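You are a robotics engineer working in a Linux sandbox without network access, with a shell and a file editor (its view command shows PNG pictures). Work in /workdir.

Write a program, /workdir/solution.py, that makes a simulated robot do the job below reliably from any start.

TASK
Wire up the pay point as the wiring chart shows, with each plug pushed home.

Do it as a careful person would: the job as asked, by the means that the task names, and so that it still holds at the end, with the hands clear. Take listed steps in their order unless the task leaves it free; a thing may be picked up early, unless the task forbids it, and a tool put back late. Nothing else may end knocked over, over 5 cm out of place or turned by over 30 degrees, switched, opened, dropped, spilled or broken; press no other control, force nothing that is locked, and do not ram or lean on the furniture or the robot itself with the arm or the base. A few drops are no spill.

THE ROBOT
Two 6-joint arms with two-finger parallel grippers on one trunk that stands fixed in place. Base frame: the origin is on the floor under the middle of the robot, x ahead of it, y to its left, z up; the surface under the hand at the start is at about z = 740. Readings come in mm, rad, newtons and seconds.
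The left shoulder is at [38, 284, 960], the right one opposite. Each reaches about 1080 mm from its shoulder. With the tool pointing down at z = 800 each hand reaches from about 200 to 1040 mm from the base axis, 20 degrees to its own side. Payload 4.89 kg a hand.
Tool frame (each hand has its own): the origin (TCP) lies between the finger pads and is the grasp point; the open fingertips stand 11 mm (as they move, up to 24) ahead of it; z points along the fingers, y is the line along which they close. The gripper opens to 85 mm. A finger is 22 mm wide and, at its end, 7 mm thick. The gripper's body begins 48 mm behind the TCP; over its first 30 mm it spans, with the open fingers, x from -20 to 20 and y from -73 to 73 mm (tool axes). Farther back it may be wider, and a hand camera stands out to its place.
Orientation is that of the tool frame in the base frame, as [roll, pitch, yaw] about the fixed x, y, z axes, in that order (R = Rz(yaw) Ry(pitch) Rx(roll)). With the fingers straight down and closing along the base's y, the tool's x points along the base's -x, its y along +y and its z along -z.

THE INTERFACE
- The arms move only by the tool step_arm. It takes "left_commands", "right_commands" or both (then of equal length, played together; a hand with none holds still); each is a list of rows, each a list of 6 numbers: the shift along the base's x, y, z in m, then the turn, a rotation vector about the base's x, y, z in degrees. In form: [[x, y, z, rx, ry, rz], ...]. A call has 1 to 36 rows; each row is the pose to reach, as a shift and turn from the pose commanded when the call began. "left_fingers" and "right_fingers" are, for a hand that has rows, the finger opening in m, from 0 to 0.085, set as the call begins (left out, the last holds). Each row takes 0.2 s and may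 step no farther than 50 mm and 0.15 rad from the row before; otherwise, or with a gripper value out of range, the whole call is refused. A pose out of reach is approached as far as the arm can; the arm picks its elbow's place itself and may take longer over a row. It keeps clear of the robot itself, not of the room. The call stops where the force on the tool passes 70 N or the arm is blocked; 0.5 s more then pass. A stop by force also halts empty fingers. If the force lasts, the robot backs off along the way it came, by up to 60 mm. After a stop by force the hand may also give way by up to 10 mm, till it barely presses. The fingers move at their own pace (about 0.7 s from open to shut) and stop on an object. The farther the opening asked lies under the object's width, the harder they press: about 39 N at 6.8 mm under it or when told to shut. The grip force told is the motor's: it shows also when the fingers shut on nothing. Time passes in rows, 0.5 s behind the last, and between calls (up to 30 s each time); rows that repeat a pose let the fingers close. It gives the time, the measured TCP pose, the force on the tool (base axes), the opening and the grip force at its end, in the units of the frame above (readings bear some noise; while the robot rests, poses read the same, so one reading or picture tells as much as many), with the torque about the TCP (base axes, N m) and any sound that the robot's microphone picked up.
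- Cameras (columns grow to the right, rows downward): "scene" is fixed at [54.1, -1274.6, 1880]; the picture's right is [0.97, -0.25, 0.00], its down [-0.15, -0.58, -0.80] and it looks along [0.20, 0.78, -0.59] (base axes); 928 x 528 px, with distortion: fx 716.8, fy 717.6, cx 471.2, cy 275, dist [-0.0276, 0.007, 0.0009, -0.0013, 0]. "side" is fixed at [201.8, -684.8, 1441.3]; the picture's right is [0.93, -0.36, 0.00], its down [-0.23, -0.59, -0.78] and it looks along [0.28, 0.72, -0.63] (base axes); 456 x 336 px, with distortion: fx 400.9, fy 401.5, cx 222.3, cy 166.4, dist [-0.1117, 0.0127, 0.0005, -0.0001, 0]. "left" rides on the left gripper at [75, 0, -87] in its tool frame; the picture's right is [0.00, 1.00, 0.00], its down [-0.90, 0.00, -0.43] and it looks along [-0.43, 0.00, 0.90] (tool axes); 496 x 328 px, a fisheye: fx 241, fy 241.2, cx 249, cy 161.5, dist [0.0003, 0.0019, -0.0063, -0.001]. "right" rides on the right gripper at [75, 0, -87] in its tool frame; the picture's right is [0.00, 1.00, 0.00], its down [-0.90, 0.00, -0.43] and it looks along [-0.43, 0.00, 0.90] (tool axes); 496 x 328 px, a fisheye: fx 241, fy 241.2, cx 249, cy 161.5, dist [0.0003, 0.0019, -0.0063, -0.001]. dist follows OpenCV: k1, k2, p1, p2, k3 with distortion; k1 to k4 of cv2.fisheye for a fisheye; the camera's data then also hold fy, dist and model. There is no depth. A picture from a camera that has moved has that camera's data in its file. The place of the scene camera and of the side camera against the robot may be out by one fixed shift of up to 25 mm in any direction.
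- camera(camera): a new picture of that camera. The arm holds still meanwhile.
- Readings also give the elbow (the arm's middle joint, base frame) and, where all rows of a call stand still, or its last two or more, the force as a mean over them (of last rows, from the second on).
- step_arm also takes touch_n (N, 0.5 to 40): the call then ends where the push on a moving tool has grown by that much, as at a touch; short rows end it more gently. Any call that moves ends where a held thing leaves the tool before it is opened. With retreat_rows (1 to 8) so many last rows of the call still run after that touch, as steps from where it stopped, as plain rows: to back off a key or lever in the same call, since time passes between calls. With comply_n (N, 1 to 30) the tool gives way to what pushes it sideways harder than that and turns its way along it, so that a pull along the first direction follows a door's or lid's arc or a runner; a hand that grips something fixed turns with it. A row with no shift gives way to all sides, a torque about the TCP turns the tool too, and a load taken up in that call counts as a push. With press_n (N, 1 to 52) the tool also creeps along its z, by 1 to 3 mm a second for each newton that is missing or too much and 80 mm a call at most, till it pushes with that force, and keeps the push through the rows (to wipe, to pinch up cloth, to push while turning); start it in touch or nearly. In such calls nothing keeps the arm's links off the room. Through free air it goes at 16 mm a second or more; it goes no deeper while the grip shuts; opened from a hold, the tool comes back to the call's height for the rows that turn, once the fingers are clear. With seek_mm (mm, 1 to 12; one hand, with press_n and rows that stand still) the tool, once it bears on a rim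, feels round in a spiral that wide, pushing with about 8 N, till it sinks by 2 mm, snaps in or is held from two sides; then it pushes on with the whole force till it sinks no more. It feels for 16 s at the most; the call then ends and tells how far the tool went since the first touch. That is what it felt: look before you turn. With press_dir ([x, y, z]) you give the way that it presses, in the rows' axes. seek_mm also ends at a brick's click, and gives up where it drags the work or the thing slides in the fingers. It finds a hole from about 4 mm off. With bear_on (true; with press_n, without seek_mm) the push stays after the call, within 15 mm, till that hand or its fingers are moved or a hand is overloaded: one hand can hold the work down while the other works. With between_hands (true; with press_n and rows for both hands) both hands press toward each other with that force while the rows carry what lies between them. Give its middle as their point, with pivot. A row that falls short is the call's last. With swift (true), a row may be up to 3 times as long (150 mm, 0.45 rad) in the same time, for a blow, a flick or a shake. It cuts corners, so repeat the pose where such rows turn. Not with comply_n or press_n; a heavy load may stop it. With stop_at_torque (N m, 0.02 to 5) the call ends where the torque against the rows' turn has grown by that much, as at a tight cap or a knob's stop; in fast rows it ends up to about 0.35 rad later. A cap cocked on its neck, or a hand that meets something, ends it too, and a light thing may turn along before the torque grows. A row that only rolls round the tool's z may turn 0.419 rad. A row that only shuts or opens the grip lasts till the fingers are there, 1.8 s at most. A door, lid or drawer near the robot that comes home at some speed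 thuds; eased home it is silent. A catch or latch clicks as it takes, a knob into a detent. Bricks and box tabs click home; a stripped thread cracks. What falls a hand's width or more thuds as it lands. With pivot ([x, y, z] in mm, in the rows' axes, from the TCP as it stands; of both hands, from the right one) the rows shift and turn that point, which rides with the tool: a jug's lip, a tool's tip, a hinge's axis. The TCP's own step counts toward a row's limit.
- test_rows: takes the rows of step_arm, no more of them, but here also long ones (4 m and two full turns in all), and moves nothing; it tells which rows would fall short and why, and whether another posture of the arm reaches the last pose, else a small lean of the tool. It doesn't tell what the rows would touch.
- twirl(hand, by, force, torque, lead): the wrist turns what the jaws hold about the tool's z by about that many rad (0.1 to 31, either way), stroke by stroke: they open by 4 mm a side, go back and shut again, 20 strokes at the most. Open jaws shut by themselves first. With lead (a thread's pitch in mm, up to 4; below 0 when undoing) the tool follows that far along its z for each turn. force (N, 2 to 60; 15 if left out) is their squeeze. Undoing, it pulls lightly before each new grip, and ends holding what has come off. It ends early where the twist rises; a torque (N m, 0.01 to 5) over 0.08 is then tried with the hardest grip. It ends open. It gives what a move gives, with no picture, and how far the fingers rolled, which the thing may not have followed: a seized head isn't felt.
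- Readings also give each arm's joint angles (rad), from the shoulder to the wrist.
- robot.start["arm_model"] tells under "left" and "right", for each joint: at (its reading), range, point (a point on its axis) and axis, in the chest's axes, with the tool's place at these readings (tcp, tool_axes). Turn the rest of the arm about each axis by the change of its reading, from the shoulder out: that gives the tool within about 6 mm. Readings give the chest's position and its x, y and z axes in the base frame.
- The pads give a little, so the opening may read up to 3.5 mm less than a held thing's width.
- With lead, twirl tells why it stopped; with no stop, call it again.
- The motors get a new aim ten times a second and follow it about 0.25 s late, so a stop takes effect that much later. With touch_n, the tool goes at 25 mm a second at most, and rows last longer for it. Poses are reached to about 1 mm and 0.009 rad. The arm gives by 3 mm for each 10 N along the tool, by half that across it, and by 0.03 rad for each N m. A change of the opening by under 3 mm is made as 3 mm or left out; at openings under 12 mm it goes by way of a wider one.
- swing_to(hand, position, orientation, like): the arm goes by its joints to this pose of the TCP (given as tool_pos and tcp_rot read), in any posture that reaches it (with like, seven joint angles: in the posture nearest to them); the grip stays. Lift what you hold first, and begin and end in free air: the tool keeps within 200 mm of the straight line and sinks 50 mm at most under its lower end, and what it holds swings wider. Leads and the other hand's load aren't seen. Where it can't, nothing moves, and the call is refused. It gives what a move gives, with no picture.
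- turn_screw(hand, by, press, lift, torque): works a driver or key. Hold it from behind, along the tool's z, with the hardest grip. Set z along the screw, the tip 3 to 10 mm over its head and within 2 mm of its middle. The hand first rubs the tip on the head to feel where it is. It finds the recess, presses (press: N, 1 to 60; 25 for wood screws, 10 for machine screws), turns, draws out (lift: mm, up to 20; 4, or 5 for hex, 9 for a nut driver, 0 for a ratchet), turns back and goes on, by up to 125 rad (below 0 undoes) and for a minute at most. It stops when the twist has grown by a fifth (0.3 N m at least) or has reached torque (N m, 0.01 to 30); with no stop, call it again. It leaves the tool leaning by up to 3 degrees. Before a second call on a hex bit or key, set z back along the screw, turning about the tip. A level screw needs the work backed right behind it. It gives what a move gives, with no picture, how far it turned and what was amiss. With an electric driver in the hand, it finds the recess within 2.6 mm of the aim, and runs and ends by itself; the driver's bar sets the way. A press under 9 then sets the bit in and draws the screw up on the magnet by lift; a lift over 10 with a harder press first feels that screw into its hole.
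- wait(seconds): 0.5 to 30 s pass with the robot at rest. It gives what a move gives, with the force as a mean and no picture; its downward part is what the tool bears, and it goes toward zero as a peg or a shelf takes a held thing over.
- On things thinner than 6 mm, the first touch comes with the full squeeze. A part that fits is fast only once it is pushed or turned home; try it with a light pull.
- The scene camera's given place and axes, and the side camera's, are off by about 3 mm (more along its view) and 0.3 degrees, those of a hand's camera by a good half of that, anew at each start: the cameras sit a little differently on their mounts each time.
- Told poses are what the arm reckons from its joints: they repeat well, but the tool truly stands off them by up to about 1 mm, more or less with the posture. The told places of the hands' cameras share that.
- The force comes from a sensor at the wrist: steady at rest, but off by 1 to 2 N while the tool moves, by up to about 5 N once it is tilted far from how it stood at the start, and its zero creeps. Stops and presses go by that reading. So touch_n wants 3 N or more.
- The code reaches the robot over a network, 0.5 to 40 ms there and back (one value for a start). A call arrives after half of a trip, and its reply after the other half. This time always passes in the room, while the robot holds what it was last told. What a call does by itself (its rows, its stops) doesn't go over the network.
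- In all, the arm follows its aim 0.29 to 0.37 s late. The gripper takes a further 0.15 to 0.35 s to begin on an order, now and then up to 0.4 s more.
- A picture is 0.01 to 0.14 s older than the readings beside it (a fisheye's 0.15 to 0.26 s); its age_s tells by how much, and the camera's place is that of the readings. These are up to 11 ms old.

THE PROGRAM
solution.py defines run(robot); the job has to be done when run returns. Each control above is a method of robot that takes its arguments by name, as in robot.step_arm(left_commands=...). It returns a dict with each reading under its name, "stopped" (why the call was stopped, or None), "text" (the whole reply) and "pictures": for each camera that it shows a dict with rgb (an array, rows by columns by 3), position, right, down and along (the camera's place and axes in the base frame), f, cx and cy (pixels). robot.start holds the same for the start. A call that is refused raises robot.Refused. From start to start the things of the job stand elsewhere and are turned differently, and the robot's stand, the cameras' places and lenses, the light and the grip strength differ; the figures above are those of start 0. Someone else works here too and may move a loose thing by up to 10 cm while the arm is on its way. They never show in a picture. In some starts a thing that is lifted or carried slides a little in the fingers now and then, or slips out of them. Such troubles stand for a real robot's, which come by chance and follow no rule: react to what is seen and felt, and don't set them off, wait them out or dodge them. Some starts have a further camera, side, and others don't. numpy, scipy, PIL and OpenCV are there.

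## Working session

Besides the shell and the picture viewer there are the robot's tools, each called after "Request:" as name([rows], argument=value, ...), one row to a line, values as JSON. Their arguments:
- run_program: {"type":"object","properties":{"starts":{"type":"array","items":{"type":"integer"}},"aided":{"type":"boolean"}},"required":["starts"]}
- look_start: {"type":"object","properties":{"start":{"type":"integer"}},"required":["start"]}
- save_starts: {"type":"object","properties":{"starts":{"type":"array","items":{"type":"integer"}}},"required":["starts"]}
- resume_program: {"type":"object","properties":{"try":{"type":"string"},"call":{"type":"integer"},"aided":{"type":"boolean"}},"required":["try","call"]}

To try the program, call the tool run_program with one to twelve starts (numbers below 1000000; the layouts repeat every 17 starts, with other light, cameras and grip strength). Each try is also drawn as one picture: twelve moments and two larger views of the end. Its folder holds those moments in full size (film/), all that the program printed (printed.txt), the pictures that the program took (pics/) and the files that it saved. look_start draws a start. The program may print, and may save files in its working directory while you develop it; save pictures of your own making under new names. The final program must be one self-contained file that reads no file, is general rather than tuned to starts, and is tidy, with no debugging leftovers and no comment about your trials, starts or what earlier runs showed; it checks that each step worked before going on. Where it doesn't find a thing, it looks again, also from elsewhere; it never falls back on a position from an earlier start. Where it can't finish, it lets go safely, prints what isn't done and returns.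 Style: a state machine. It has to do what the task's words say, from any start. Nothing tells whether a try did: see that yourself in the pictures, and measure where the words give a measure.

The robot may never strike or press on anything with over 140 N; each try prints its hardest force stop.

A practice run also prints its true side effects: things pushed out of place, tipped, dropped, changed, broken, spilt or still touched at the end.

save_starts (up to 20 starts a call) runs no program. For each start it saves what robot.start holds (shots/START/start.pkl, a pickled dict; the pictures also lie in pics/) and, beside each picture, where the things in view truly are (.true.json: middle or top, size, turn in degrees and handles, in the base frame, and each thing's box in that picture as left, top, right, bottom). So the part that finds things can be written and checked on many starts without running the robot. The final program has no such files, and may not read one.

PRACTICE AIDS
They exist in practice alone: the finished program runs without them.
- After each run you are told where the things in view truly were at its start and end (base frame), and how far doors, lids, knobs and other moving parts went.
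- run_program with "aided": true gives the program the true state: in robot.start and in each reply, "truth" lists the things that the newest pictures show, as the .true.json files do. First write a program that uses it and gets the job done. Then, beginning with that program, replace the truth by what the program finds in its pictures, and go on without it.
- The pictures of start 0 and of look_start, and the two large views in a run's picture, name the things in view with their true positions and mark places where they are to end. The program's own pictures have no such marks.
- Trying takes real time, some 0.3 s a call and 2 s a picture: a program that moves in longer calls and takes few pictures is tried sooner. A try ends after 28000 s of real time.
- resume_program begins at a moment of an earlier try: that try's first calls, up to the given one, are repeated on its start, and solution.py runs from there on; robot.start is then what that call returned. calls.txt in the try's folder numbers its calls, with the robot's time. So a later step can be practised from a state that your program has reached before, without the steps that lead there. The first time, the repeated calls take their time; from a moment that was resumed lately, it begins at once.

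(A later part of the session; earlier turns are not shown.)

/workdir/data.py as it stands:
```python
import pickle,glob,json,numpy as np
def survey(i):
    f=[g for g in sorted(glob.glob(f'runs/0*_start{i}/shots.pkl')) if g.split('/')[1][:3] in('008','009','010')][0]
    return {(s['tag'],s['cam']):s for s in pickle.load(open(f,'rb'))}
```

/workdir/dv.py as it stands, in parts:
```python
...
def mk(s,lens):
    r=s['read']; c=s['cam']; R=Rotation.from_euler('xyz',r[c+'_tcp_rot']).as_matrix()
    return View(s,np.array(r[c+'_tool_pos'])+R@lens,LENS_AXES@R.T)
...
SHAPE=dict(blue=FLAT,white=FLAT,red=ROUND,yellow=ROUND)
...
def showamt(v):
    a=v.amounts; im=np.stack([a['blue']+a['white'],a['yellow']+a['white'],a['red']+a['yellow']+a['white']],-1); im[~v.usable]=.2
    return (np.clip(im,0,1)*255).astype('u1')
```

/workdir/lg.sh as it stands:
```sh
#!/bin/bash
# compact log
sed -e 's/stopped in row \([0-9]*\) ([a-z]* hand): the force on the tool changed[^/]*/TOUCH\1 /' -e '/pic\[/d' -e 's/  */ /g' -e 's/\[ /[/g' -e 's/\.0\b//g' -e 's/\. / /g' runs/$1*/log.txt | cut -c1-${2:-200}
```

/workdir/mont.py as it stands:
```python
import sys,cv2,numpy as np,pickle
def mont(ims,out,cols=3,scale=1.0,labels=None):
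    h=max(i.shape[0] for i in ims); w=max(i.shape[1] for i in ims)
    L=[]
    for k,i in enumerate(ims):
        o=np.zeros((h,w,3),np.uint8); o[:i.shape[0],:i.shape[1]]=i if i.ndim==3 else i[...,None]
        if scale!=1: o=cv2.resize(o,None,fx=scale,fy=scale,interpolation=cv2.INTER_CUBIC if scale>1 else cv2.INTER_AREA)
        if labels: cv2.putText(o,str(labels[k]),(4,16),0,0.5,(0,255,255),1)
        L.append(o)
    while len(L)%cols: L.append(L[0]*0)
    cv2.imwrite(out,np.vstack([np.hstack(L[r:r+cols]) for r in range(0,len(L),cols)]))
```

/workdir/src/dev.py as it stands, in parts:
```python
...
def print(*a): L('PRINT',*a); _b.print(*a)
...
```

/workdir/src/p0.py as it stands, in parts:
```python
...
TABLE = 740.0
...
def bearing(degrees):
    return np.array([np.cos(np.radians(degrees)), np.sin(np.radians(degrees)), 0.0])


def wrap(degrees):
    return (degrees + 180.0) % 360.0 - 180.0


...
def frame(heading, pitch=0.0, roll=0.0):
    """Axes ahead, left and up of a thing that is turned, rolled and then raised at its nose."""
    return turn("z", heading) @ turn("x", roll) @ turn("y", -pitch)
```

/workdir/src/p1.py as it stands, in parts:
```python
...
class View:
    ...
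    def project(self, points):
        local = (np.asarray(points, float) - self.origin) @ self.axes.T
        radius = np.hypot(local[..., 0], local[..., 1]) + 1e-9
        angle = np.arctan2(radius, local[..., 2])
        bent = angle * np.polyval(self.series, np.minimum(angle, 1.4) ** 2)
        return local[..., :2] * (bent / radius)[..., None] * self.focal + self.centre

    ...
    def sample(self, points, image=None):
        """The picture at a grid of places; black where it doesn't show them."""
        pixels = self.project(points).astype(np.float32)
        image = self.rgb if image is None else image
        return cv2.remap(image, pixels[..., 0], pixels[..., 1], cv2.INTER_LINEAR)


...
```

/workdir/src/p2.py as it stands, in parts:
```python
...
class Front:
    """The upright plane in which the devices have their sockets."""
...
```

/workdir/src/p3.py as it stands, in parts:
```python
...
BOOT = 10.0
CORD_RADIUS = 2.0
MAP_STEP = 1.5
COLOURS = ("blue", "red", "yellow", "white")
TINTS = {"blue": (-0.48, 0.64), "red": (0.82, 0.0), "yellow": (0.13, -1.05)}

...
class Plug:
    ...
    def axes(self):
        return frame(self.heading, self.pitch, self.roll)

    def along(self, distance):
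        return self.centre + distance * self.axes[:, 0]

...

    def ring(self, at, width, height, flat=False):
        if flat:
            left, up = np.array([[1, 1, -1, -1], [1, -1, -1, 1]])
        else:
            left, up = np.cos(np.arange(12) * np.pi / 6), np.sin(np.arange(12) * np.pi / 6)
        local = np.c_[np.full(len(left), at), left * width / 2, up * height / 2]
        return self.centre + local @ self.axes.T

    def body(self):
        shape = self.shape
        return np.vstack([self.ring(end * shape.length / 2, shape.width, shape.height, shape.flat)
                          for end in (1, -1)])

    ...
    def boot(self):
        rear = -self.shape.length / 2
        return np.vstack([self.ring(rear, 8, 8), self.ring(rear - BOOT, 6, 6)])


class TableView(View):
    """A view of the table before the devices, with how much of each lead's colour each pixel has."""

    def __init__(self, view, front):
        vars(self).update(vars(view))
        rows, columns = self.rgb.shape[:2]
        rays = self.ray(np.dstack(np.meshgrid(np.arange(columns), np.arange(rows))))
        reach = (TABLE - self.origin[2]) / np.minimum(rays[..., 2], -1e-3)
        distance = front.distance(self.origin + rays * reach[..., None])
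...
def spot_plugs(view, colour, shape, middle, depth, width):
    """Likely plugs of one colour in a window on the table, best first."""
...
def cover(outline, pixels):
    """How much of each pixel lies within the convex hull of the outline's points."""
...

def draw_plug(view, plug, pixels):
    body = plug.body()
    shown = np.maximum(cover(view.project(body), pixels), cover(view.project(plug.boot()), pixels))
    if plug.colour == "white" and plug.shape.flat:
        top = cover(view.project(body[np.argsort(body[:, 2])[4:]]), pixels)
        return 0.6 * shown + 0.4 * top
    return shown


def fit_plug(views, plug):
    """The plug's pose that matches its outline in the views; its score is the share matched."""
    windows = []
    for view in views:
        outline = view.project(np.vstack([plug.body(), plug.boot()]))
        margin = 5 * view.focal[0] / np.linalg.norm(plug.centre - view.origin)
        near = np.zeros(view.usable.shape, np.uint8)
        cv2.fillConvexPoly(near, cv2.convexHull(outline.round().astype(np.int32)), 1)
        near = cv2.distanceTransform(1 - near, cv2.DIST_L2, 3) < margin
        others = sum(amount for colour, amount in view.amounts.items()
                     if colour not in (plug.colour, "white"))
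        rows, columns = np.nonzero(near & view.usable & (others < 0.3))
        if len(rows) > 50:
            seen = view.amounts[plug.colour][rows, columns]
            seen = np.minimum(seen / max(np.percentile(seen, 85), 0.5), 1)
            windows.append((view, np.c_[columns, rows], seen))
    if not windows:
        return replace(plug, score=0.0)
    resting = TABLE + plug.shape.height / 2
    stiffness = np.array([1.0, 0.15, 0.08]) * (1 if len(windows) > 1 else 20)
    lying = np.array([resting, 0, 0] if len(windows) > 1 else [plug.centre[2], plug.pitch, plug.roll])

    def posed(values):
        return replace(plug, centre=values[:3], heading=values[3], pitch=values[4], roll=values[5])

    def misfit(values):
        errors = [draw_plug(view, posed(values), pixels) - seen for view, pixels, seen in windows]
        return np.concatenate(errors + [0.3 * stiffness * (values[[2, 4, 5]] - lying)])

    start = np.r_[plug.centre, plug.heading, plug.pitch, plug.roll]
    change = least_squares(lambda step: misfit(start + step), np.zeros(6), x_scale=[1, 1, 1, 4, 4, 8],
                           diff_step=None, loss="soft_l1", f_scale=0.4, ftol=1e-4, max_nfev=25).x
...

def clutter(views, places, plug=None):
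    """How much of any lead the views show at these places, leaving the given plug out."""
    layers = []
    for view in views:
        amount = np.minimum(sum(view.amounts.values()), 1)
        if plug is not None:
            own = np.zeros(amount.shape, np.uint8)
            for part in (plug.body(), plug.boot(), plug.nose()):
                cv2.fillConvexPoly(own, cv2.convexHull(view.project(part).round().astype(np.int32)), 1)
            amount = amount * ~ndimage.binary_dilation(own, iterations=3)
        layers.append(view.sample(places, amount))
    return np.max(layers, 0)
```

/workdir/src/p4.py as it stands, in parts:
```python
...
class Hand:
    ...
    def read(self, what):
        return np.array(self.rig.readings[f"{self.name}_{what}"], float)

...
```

View /workdir/runs/012_start2/film.png

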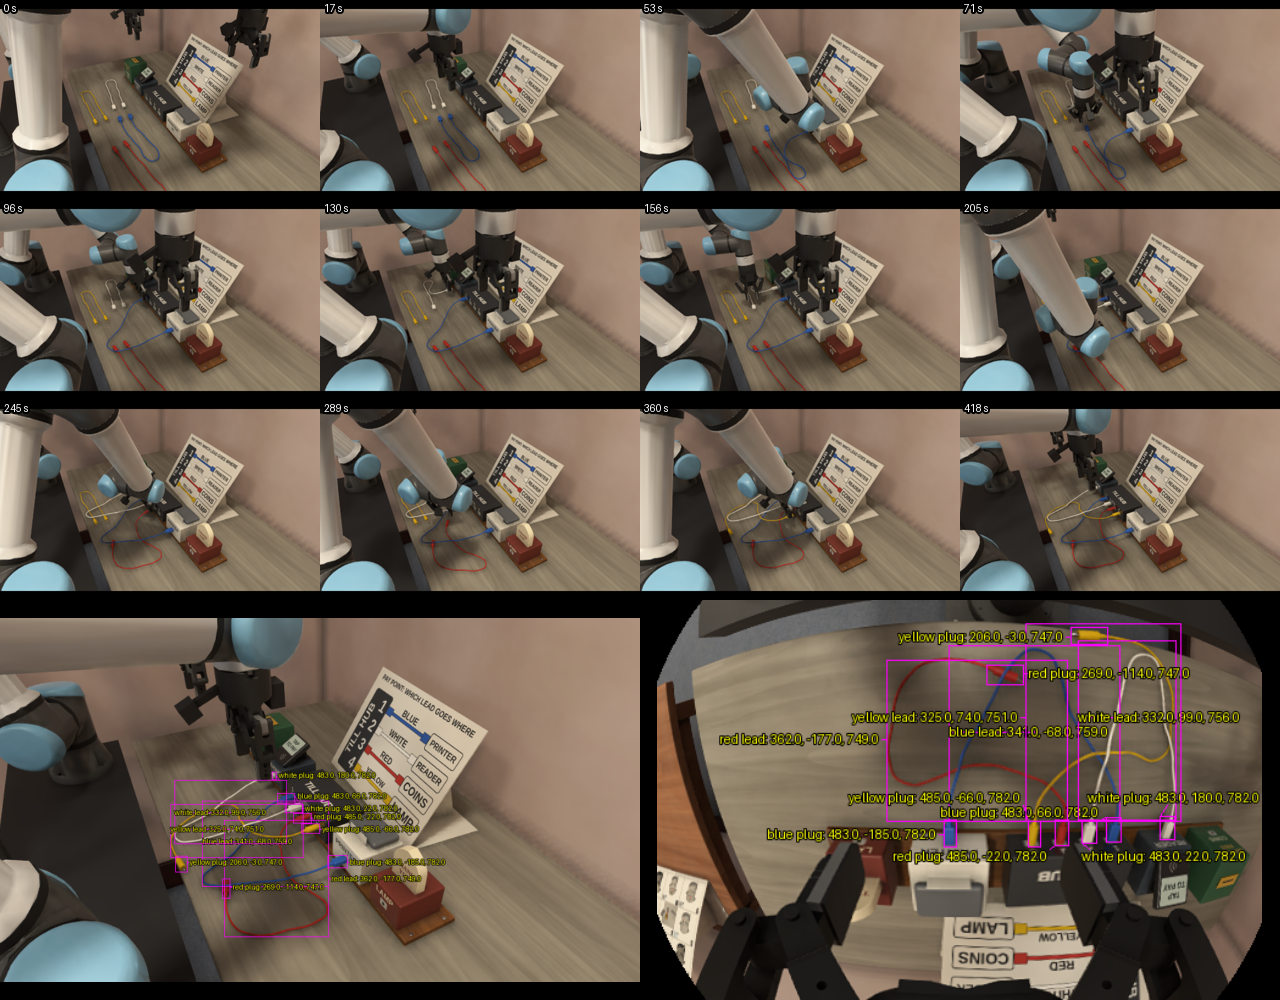

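```bash
cd /workdir && ./lg.sh 012 | sed -n '73,86p;108,115p;131,153p;178,186p;217,225p' | cut -c1-210; grep -m1 "test: right" runs/012*/log.txt
```

```text
 #74 t117 r1.7 l 10 [397.3 113 749.2] [-98.1 11.9 -0.1] F [0 -1 0.] w 33.3 ([396, 114, 746], 172, 90) 
 #75 t118 r1.7 l 7 [396.9 113.5 740.6] [-98.1 11.9 -0.1] F [1 -0 1.] w 33.6 ([396, 114, 746], 172, 90) TOUCH7 
 #76 t120 r0.8 l 3 [397.7 114.4 742.6] [-97.6 12 0.4] F [0 -1 0.] w 33.3 ([396, 114, 746], 172, 90) 
 #77 t121 r1.7 l 2 [397.7 114.4 742.6] [-97.6 12 0.4] F [0 -1 -0.] w 17.3 ([398, 114, 746], 173, 90) 
== carry t121 real164 white the device for hub socket 2
 #78 t130 r18.1 l 24 [453.7 180.5 778.9] [0.1 6.6 -0 ] F [-0 0 0.] w 16.8 ([454, 180, 781], -90, 89) 
== insert t130 real182 white 
 #80 t132 r2.5 l 5 [468.9 181.4 778.6] [0.1 6.6 -0 ] F [-1 0 -0.] w 16.8 ([469, 180, 781], -90, 89) 
 #81 t134 r2.8 l 8 [475.9 180.6 779.4] [0.1 6.8 -0 ] F [0 1 3.] w 16.8 ([476, 180, 782], -90, 90) TOUCH6 
 #82 t136 r4.9 l 12 [484.1 180.8 778.7] [-0 3.9 -0.1] F [-38 -1 9.] w 16.8 ([483, 180, 782], -90, 90) heard: snap
== release t136 real193 white 
 #83 t139 r2.1 l 2 [484.1 180.8 778.7] [-0 3.9 -0.1] F [-0 0 -0.] w 26.9 ([483, 180, 782], -90, 90) 
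 #84 t140 r1.4 l 5 [495.1 180.9 828.3] [-0 6.2 -0.2] F [-0 0 -1.] w 26.9 
PRINT Setback: the left hand did not get where it was sent
== insert t174 real243 white 
 #104 t175 r4.3 l 5 [468.6 22.3 779.2] [0.2 9.9 -0.2] F [-1 0 -0.] w 17.3 ([468, 21, 782], -90, 88) 
 #105 t177 r5.1 l 9 [476.3 23 779.6] [-0.2 9.9 0.3] F [-1 0 1.] w 17.3 ([476, 22, 783], -91, 88) TOUCH6 
 #106 t180 r7.4 l 12 [485.8 23.1 778.1] [-0.2 8 0.2] F [-37 1 7.] w 17.3 ([483, 22, 782], -90, 90) heard: snap
== release t180 real261 white 
 #107 t182 r2.4 l 2 [485.8 23.1 778.2] [-0.2 8 0.2] F [-1 1 0.] w 26.9 ([483, 22, 782], -90, 90) 
 #108 t184 r1.2 l 5 [492.1 22.6 828.4] [0.1 9.7 0 ] F [-0 1 0.] w 26.9 
PRINT Setback: the left hand did not get where it was sent
 #122 t202 r2 r 10 [314.8 -140.7 748.7] [95.9 11.9 0.5] F [0 0 0.] w 29.6 ([315, -139, 747], 8, 90) 
 #123 t204 r1.4 r 7 [314.9 -140.6 741.2] [96 12 -0.2] F [0 0 1.] w 29.6 ([315, -139, 747], 8, 90) TOUCH6 
 #124 t205 r0.9 r 3 [314.9 -140.7 743.1] [96 12 -0.2] F [1 -0 0.] w 29.6 ([315, -139, 747], 8, 90) 
 #125 t207 r3.2 r 2 [314.9 -140.7 743.1] [96 12 -0.2] F [1 -0 -0.] w 13.6 ([315, -139, 747], 6, 90) 
== carry t207 real287 red hub socket 3
 #126 t219 r41.7 r 23 [453.7 -22.2 775.2] [0 18.8 0.4] F [-0 -0 -1.] w 13.6 ([454, -22, 779], -90, 97) 
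== insert t219 real329 red 
 #128 t220 r3 r 5 [467.7 -22.4 775.3] [0 18.6 0.1] F [-0 1 -0.] w 13.6 ([468, -22, 779], -90, 97) 
 #129 t222 r4.2 r 8 [477.2 -21.7 775.2] [0.1 19 -0.3] F [2 0 -1.] w 13.6 ([478, -22, 779], -90, 98) TOUCH7 
 #130 t226 r6.6 r 14 [489.8 -22 772.3] [0.1 17.1 -0.2] F [-32 -0 -1.] w 13.6 ([481, -22, 777], -89, 103) 
 #131 t228 r1.9 r 5 [489.8 -22 772.2] [-0 17.9 -0 ] F [-1 1 -9.] w 13.6 ([481, -22, 777], -89, 103) 
 #132 t230 r4.3 r 8 [467.9 -22 778.5] [-0 19.5 0.2] F [0 -0 -0.] w 13.6 ([459, -22, 783], -90, 103) 
 #133 t232 r5.7 r 9 [482.9 -22.1 775.4] [-0 18.8 0.2] F [-0 0 -1.] w 13.6 ([474, -22, 780], -90, 103) 
 #134 t240 r14.2 r 5 [487.7 -22.3 772 ] [0.6 18.3 -0.1] F [-0 -0 -0.] w 13.6 ([479, -22, 777], -89, 102) the right tool went since the first touch: [2.7, 0.1, -2.7] / stopped in row 5 (right hand): it
 #135 t243 r5.5 r 13 [490 -22.2 771.5] [0.2 16.6 -0.5] F [-3 3 0.] w 13.6 ([480, -22, 777], -89, 103) TOUCH10 
 #136 t245 r3.2 r 5 [479 -22.2 771.4] [0.3 16.9 -0.5] F [0 0 -0.] w 13.6 ([469, -22, 777], -89, 103) 
 #137 t246 r4.1 r 6 [467.5 -22.5 775.4] [-0.2 18.7 0.1] F [0 0 -1.] w 13.6 ([457, -22, 780], -90, 105) 
 #138 t249 r5.2 r 8 [482.8 -22 774.7] [0.3 19.1 -0.2] F [-0 -0 -1.] w 13.6 ([473, -22, 779], -89, 105) 
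 #139 t259 r15.8 r 5 [488.8 -22.2 771.1] [0.9 18.4 -0.1] F [0 0 -0.] w 13.6 ([479, -22, 776], -89, 105) the right tool went since the first touch: [2.7, -0.8, -2.7] / stopped in row 5 (right hand): it
 #140 t261 r4.5 r 13 [489.7 -22.2 771.2] [0.5 16.8 -0.1] F [-3 2 0.] w 13.6 ([479, -22, 776], -89, 104) TOUCH10 
 #141 t263 r3.2 r 5 [478.4 -22.3 770.4] [0.4 17.1 -0.1] F [0 0 -0.] w 13.6 ([468, -22, 776], -89, 104) 
 #142 t264 r3.4 r 6 [467.3 -21.9 775.3] [0 18.8 0.2] F [0 -0 -0.] w 13.6 ([457, -22, 780], -89, 106) 
PRINT Setback: the red plug did not go into hub socket 3
 #163 t304 r22.5 r 18 [451.8 -21.8 777.8] [0.2 13.5 -0 ] F [-1 -0 -0.] w 13.6 ([453, -22, 781], -89, 92) 
== insert t304 real483 red 
 #165 t306 r3.3 r 5 [466.2 -21.9 777.6] [0.3 13 0.2] F [-1 -0 0.] w 13.6 ([467, -22, 781], -89, 92) 
 #166 t308 r4.7 r 8 [476.6 -21.4 777.7] [-0.3 13 0.3] F [0 1 -0.] w 13.6 ([478, -21, 781], -90, 92) TOUCH8 
 #167 t311 r7.2 r 13 [488.4 -21.9 776.3] [0 11.1 -0.4] F [-33 -3 2.] w 13.6 ([485, -22, 782], -90, 90) heard: snap
== release t311 real499 red 
 #168 t313 r2.2 r 2 [489.2 -22.3 776.5] [-0 11.1 -0.5] F [-0 0 -0.] w 24 ([485, -22, 782], -90, 90) 
 #169 t314 r1.3 r 5 [491.7 -21.5 827.1] [0 12.9 -0.3] F [-0 -0 0.] w 24 
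PRINT Setback: the right hand did not get where it was sent
 #196 t360 r46.7 r 22 [452.7 -66.5 779.4] [0.2 11.2 -0.1] F [-0 0 -1.] w 13.6 ([454, -66, 783], -90, 89) 
== insert t360 real593 yellow 
 #198 t362 r4.4 r 5 [466.6 -66 779.3] [0.2 11.2 -0.1] F [-0 -0 -0.] w 13.6 ([468, -66, 783], -90, 89) 
 #199 t364 r6.7 r 8 [476.9 -66 778.8] [0.2 11.3 -0.1] F [2 0 -1.] w 13.6 ([478, -66, 782], -90, 89) TOUCH8 
 #200 t367 r8.4 r 13 [489.3 -66 776.5] [-0 9.4 0.3] F [-32 2 1.] w 13.6 ([485, -66, 782], -90, 90) heard: snap
== release t367 real614 yellow 
 #201 t369 r2.6 r 2 [489.4 -66.1 776.3] [0.1 9.3 0.2] F [-2 -0 -0.] w 24 ([485, -66, 782], -90, 90) 
 #202 t371 r1.3 r 5 [493.7 -66.2 828.1] [-0.4 11.3 0.3] F [0 0 -0.] w 24 
PRINT Setback: the right hand did not get where it was sent
   test: right hand would fall short: row 14, 15, 16 (row 14: the arm would meet the robot's body; short by 4.0 mm and 0.0 rad; another posture of the arm reaches the last pose)
```

```bash
cd /workdir && cat >> dv.py <<'E'
import pickle
def shots(run):
    return pickle.load(open(glob.glob(f'/workdir/runs/{run}*/shots.pkl')[0],'rb'))
def tv(s): return TableView(mk(s,s['lens']),Front(s['front'][0],s['front'][1]))
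def trueplug(s,colour,near,heading):
    T=[t for t in s['truth'] if t['name']==colour+' plug']; t=min(T,key=lambda t:np.linalg.norm(np.array(t['centre'])-near))
    h=t['yaw']+90; h=h if abs(wrap(h-heading))<90 else h+180; p=Plug(colour,SHAPE[colour],np.array(t['centre'],float),wrap(h),t['tilt']-90.)
    return replace(p,centre=p.along((BOOT-p.shape.nose)/2))
def crop(v,P,r=40,k=4,im=None,plugs=()):
    u=v.project(P).round().astype(int); im=v.rgb[...,::-1] if im is None else im
    im=np.pad(im,((r,r),(r,r),(0,0)))[u[1]:u[1]+2*r,u[0]:u[0]+2*r]; im=cv2.resize(im,None,fx=k,fy=k,interpolation=cv2.INTER_CUBIC)
    for p,c in zip(plugs,((0,255,0),(255,0,255))):
        for part in (p.body(),p.boot()): cv2.polylines(im,[cv2.convexHull(((v.project(part)-u+r+.5)*k).astype('i4'))],True,c,1)
    return im
E
cat > t1.py <<'E'
from dv import *
S=shots('012'); ims=[]
G=[i for i,s in enumerate(S) if s['tag']=='grasp']
for i in [G[0],G[2],G[4],G[6]]:
    s=S[i]; c=s['colour']; p=Plug(c,SHAPE[c],*s['plug']); t=trueplug(s,c,p.centre,p.heading)
    for j in (i-2,i-1,i):
        v=tv(S[j]); ims.append(crop(v,p.centre,plugs=[t]))
    ims.append(crop(v,p.centre,im=showamt(v),plugs=[t]))
    v=tv(S[i-1]); ims.append(crop(v,p.centre,im=showamt(v),plugs=[t]))
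    s=S[i+1]; v=mk(s,s['lens']); t=trueplug(s,c,np.array(s['read'][s['cam']+'_tool_pos']),0); ims.append(crop(v,t.centre,plugs=[t]))
mont(ims,'v/a.png',6,1)
E
python t1.py
```

```text
(no output)
```

View /workdir/v/a.png

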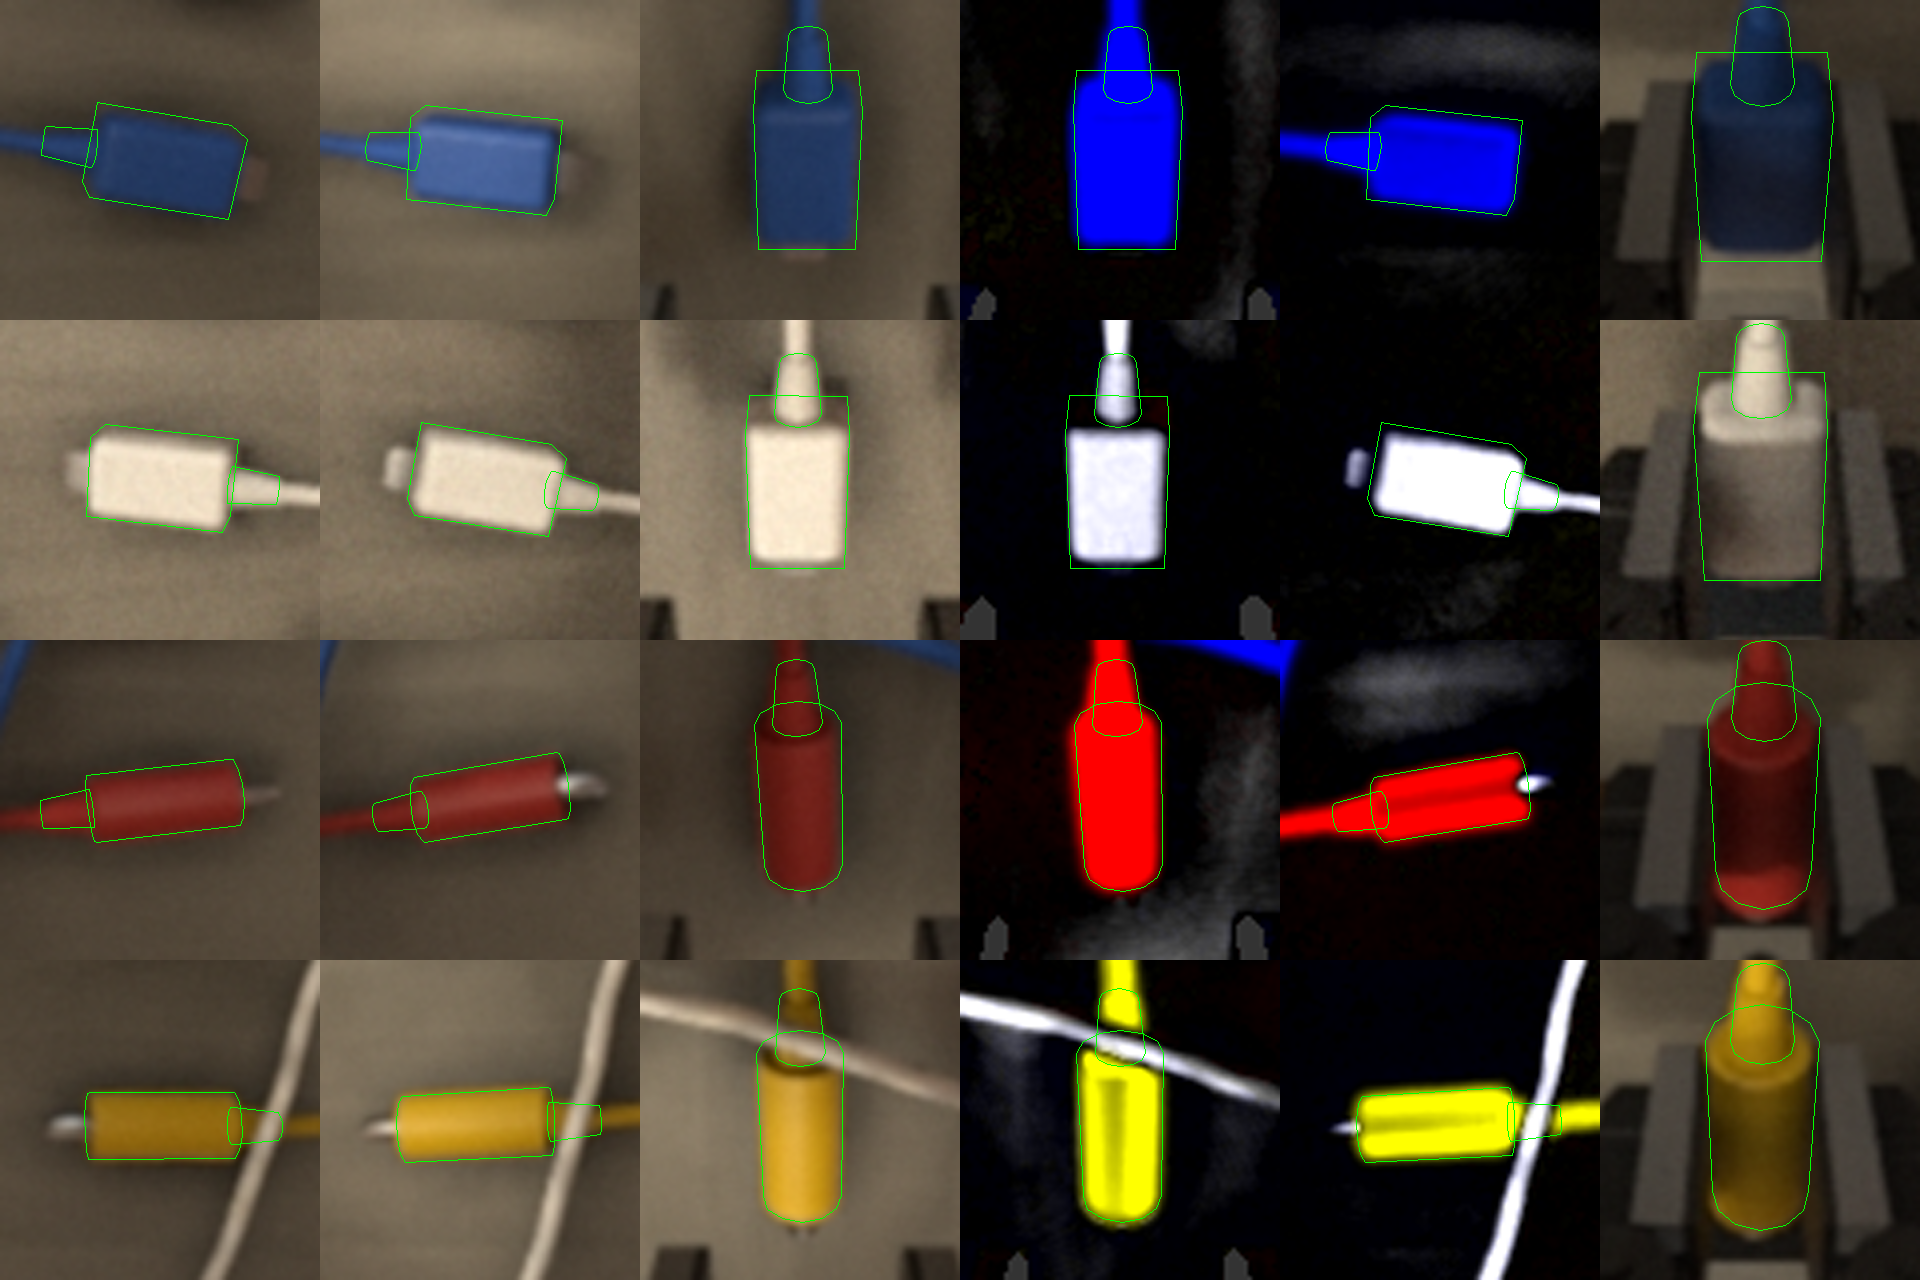

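```bash
cd /workdir && python - <<'E'
s=open('src/p3.py').read()
a=s.index('    def ring(self'); b=s.index('class TableView')
s=s[:a]+'''    def ring(self, at, section):
        return self.centre + np.c_[np.full(len(section), at), section] @ self.axes.T

    def body(self):
        half = np.array([self.shape.width, self.shape.height]) / 2
        section = (np.sign(CIRCLE) * (half - 2.5) + 2.5 * CIRCLE) if self.shape.flat else half * CIRCLE
        return np.vstack([self.ring(end * (self.shape.length / 2 - 0.6), section) for end in (1, -1)])

    def nose(self):
        end, section = self.shape.length / 2, CIRCLE * [5.2 if self.shape.flat else 3.5, 3.5]
        return np.vstack([self.ring(end, section), self.ring(end + self.shape.nose, section)])

    def boot(self):
        end = -self.shape.length / 2
        return np.vstack([self.ring(end, 4 * CIRCLE), self.ring(end - BOOT, 2.8 * CIRCLE)])


'''+s[b:]
s=s.replace('MAP_STEP = 1.5\n','MAP_STEP = 1.5\nCIRCLE = np.array([bearing(angle)[:2] for angle in range(15, 360, 30)])\n')
a=s.index('def draw_plug'); b=s.index('def clutter')
s=s[:a]+'''def draw_plug(view, plug, pixels):
    body = plug.body()
    shown = cover(view.project(body), pixels)
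    if plug.colour == "white" and plug.shape.flat:
        shown = 0.15 * shown + 0.85 * cover(view.project(body[body[:, 2] > np.median(body[:, 2])]), pixels)
    return np.maximum(shown, cover(view.project(plug.boot()), pixels))


def stencil(view, parts, margin):
    """The pixels that show these convex parts, or lie within a margin in mm of them."""
    mask = np.ones(view.rgb.shape[:2], np.uint8)
    for part in parts:
        cv2.fillConvexPoly(mask, cv2.convexHull(view.project(part).round().astype(np.int32)), 0)
    scale = view.focal[0] / np.linalg.norm(parts[0][0] - view.origin)
    return cv2.distanceTransform(mask, cv2.DIST_L2, 3) <= margin * scale


def fit_plug(views, plug):
    """The pose that matches the plug's outline best; its score is the share that is matched.

    One view can't tell height and lean, so these then stay as they are.
    """
    windows = []
    for view in views:
        others = sum(view.amounts[colour] for colour in COLOURS if colour != plug.colour)
        hidden = ndimage.binary_dilation(others > 0.55, iterations=2) | ~view.usable
        if (view.origin - plug.along(plug.shape.length / 2)) @ plug.axes[:, 0] > -40:
            hidden |= stencil(view, [plug.nose()], 1)
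        rows, columns = np.nonzero(stencil(view, [plug.body(), plug.boot()], 4) & ~hidden)
        if len(rows) > 50:
            seen = view.amounts[plug.colour][rows, columns]
            seen = np.minimum(seen / max(np.percentile(seen, 70), 0.5), 1)
            windows.append((view, np.c_[columns, rows], seen))
    if not windows:
        return replace(plug, score=0.0)
    start = np.r_[plug.centre, plug.heading, plug.pitch, plug.roll]
    lying = [TABLE + plug.shape.height / 2, 0, 0] if len(windows) > 1 else start[[2, 4, 5]]
    stiffness = np.array([0.4, 0.1, 0.06]) * (1 if len(windows) > 1 else 100)

    def posed(values):
        return replace(plug, centre=values[:3], heading=values[3], pitch=values[4], roll=values[5])

    def misfit(change):
        values = start + change
        errors = [draw_plug(view, posed(values), pixels) - seen for view, pixels, seen in windows]
        return np.concatenate(errors + [stiffness * (values[[2, 4, 5]] - lying)])

    fitted = posed(start + least_squares(misfit, np.zeros(6), x_scale=[1, 1, 1, 4, 4, 8],
                                         ftol=1e-4, max_nfev=25).x)
    drawn = np.concatenate([draw_plug(view, fitted, pixels) for view, pixels, _ in windows])
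    seen = np.concatenate([seen for _, _, seen in windows])
    return replace(fitted, score=float(np.minimum(drawn, seen).sum() / np.maximum(drawn, seen).sum()))


def clutter(views, places, without=None, colours=COLOURS):
    """Whether the views show a lead of these colours at the places, leaving one plug out."""
    shown = np.zeros(places.shape[:-1], bool)
    for view in views:
        amount = np.max([view.amounts[colour] - 0.12 * (colour == "white") for colour in colours], 0)
        if without is not None:
            amount = amount * ~stencil(view, [without.body(), without.boot(), without.nose()], 2)
        shown |= view.sample(places, amount) > 0.5
    return shown


def follow_cord(views, colour, start, heading, length):
    """Places and headings along a cord that lies on the table, 5 mm apart."""
    trail, place = [], np.r_[start[:2], TABLE + CORD_RADIUS + 1]
    for _ in range(int(length / 5)):
        bends = np.arange(-24, 25, 4)
        places = place + np.array([bearing(heading + bend) for bend in bends])[:, None] * np.arange(3, 20)[:, None]
        seen = np.minimum([view.sample(places, view.amounts[colour]) for view in views], 1)
        best = np.argmax(seen.mean((0, 2)) - np.abs(bends) / 400)
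        if seen[:, best].max(0).mean() < 0.3:
            break
        heading += bends[best]
        place = place + 5 * bearing(heading)
        trail.append((place, heading))
    return trail

'''
open('src/p3.py','w').write(s)
E
cat > t2.py <<'E'
from dv import *
import sys
for run in sys.argv[1:]:
  for f in sorted(glob.glob(f'runs/{run}*/shots.pkl')):
    S=pickle.load(open(f,'rb'))
    for i,s in enumerate(S):
        if s['tag']=='examine' and S[i-1]['tag']=='examine' and S[i+1]['tag']=='grasp':
            c=s['colour']; V=[tv(S[i-1]),tv(s)]; P=[p for v in V for p in spot_plugs(v,c,SHAPE[c],s['plug'][0],60,60)]
            b=max(P,key=lambda p:p.score-np.linalg.norm(p.centre-s['plug'][0])/50); p=fit_plug(V,fit_plug(V,b)); t=trueplug(s,c,p.centre,p.heading)
            q=fit_plug([tv(S[i+1])],replace(p,centre=np.r_[p.centre[:2],t.centre[2]],pitch=0,roll=0))
            print(f[5:16],i,c[0],'%.2f'%p.score,((p.centre-t.centre)@frame(p.heading)).round(1),np.round([wrap(p.heading-t.heading),p.pitch,p.roll],1),'true',t.pitch,t.centre[2].round(),'| %.2f'%q.score,((q.centre-t.centre)@frame(p.heading))[:2].round(1))
E
python t2.py 012
```

```text
012_start2/ 13 b 0.91 [-0.3 -0.2  1.9] [-0.5 -1.9 -3.5] true 0.0 746.0 | 0.91 [-0.6 -0.5]
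012_start2/ 19 b 0.91 [-0.   0.2  0.6] [-0.8 -2.4 -6.2] true 0.0 746.0 | 0.90 [-0.2 -0.3]
012_start2/ 25 w 0.86 [-0.2 -0.4  0.4] [-0.7 -2.1 -7.1] true 0.0 746.0 | 0.80 [-0.5 -0.3]
012_start2/ 31 w 0.85 [-0.1 -1.   0.2] [-0.5 -2.6 -9.7] true 0.0 746.0 | 0.80 [-0.3 -0.9]
012_start2/ 37 r 0.87 [-1.   0.5  3.7] [-1.3 -5.6 -2.3] true 0.0 747.0 | 0.90 [-0.6 -0.7]
012_start2/ 43 r 0.89 [0.  0.7 1.4] [ 0.3  2.2 -0.4] true 0.0 747.0 | 0.90 [-0.1  0.3]
012_start2/ 53 y 0.89 [-0.8 -0.8  1.8] [-0.2 -3.1 13.1] true 0.0 747.0 | 0.85 [-0.4 -0. ]
```

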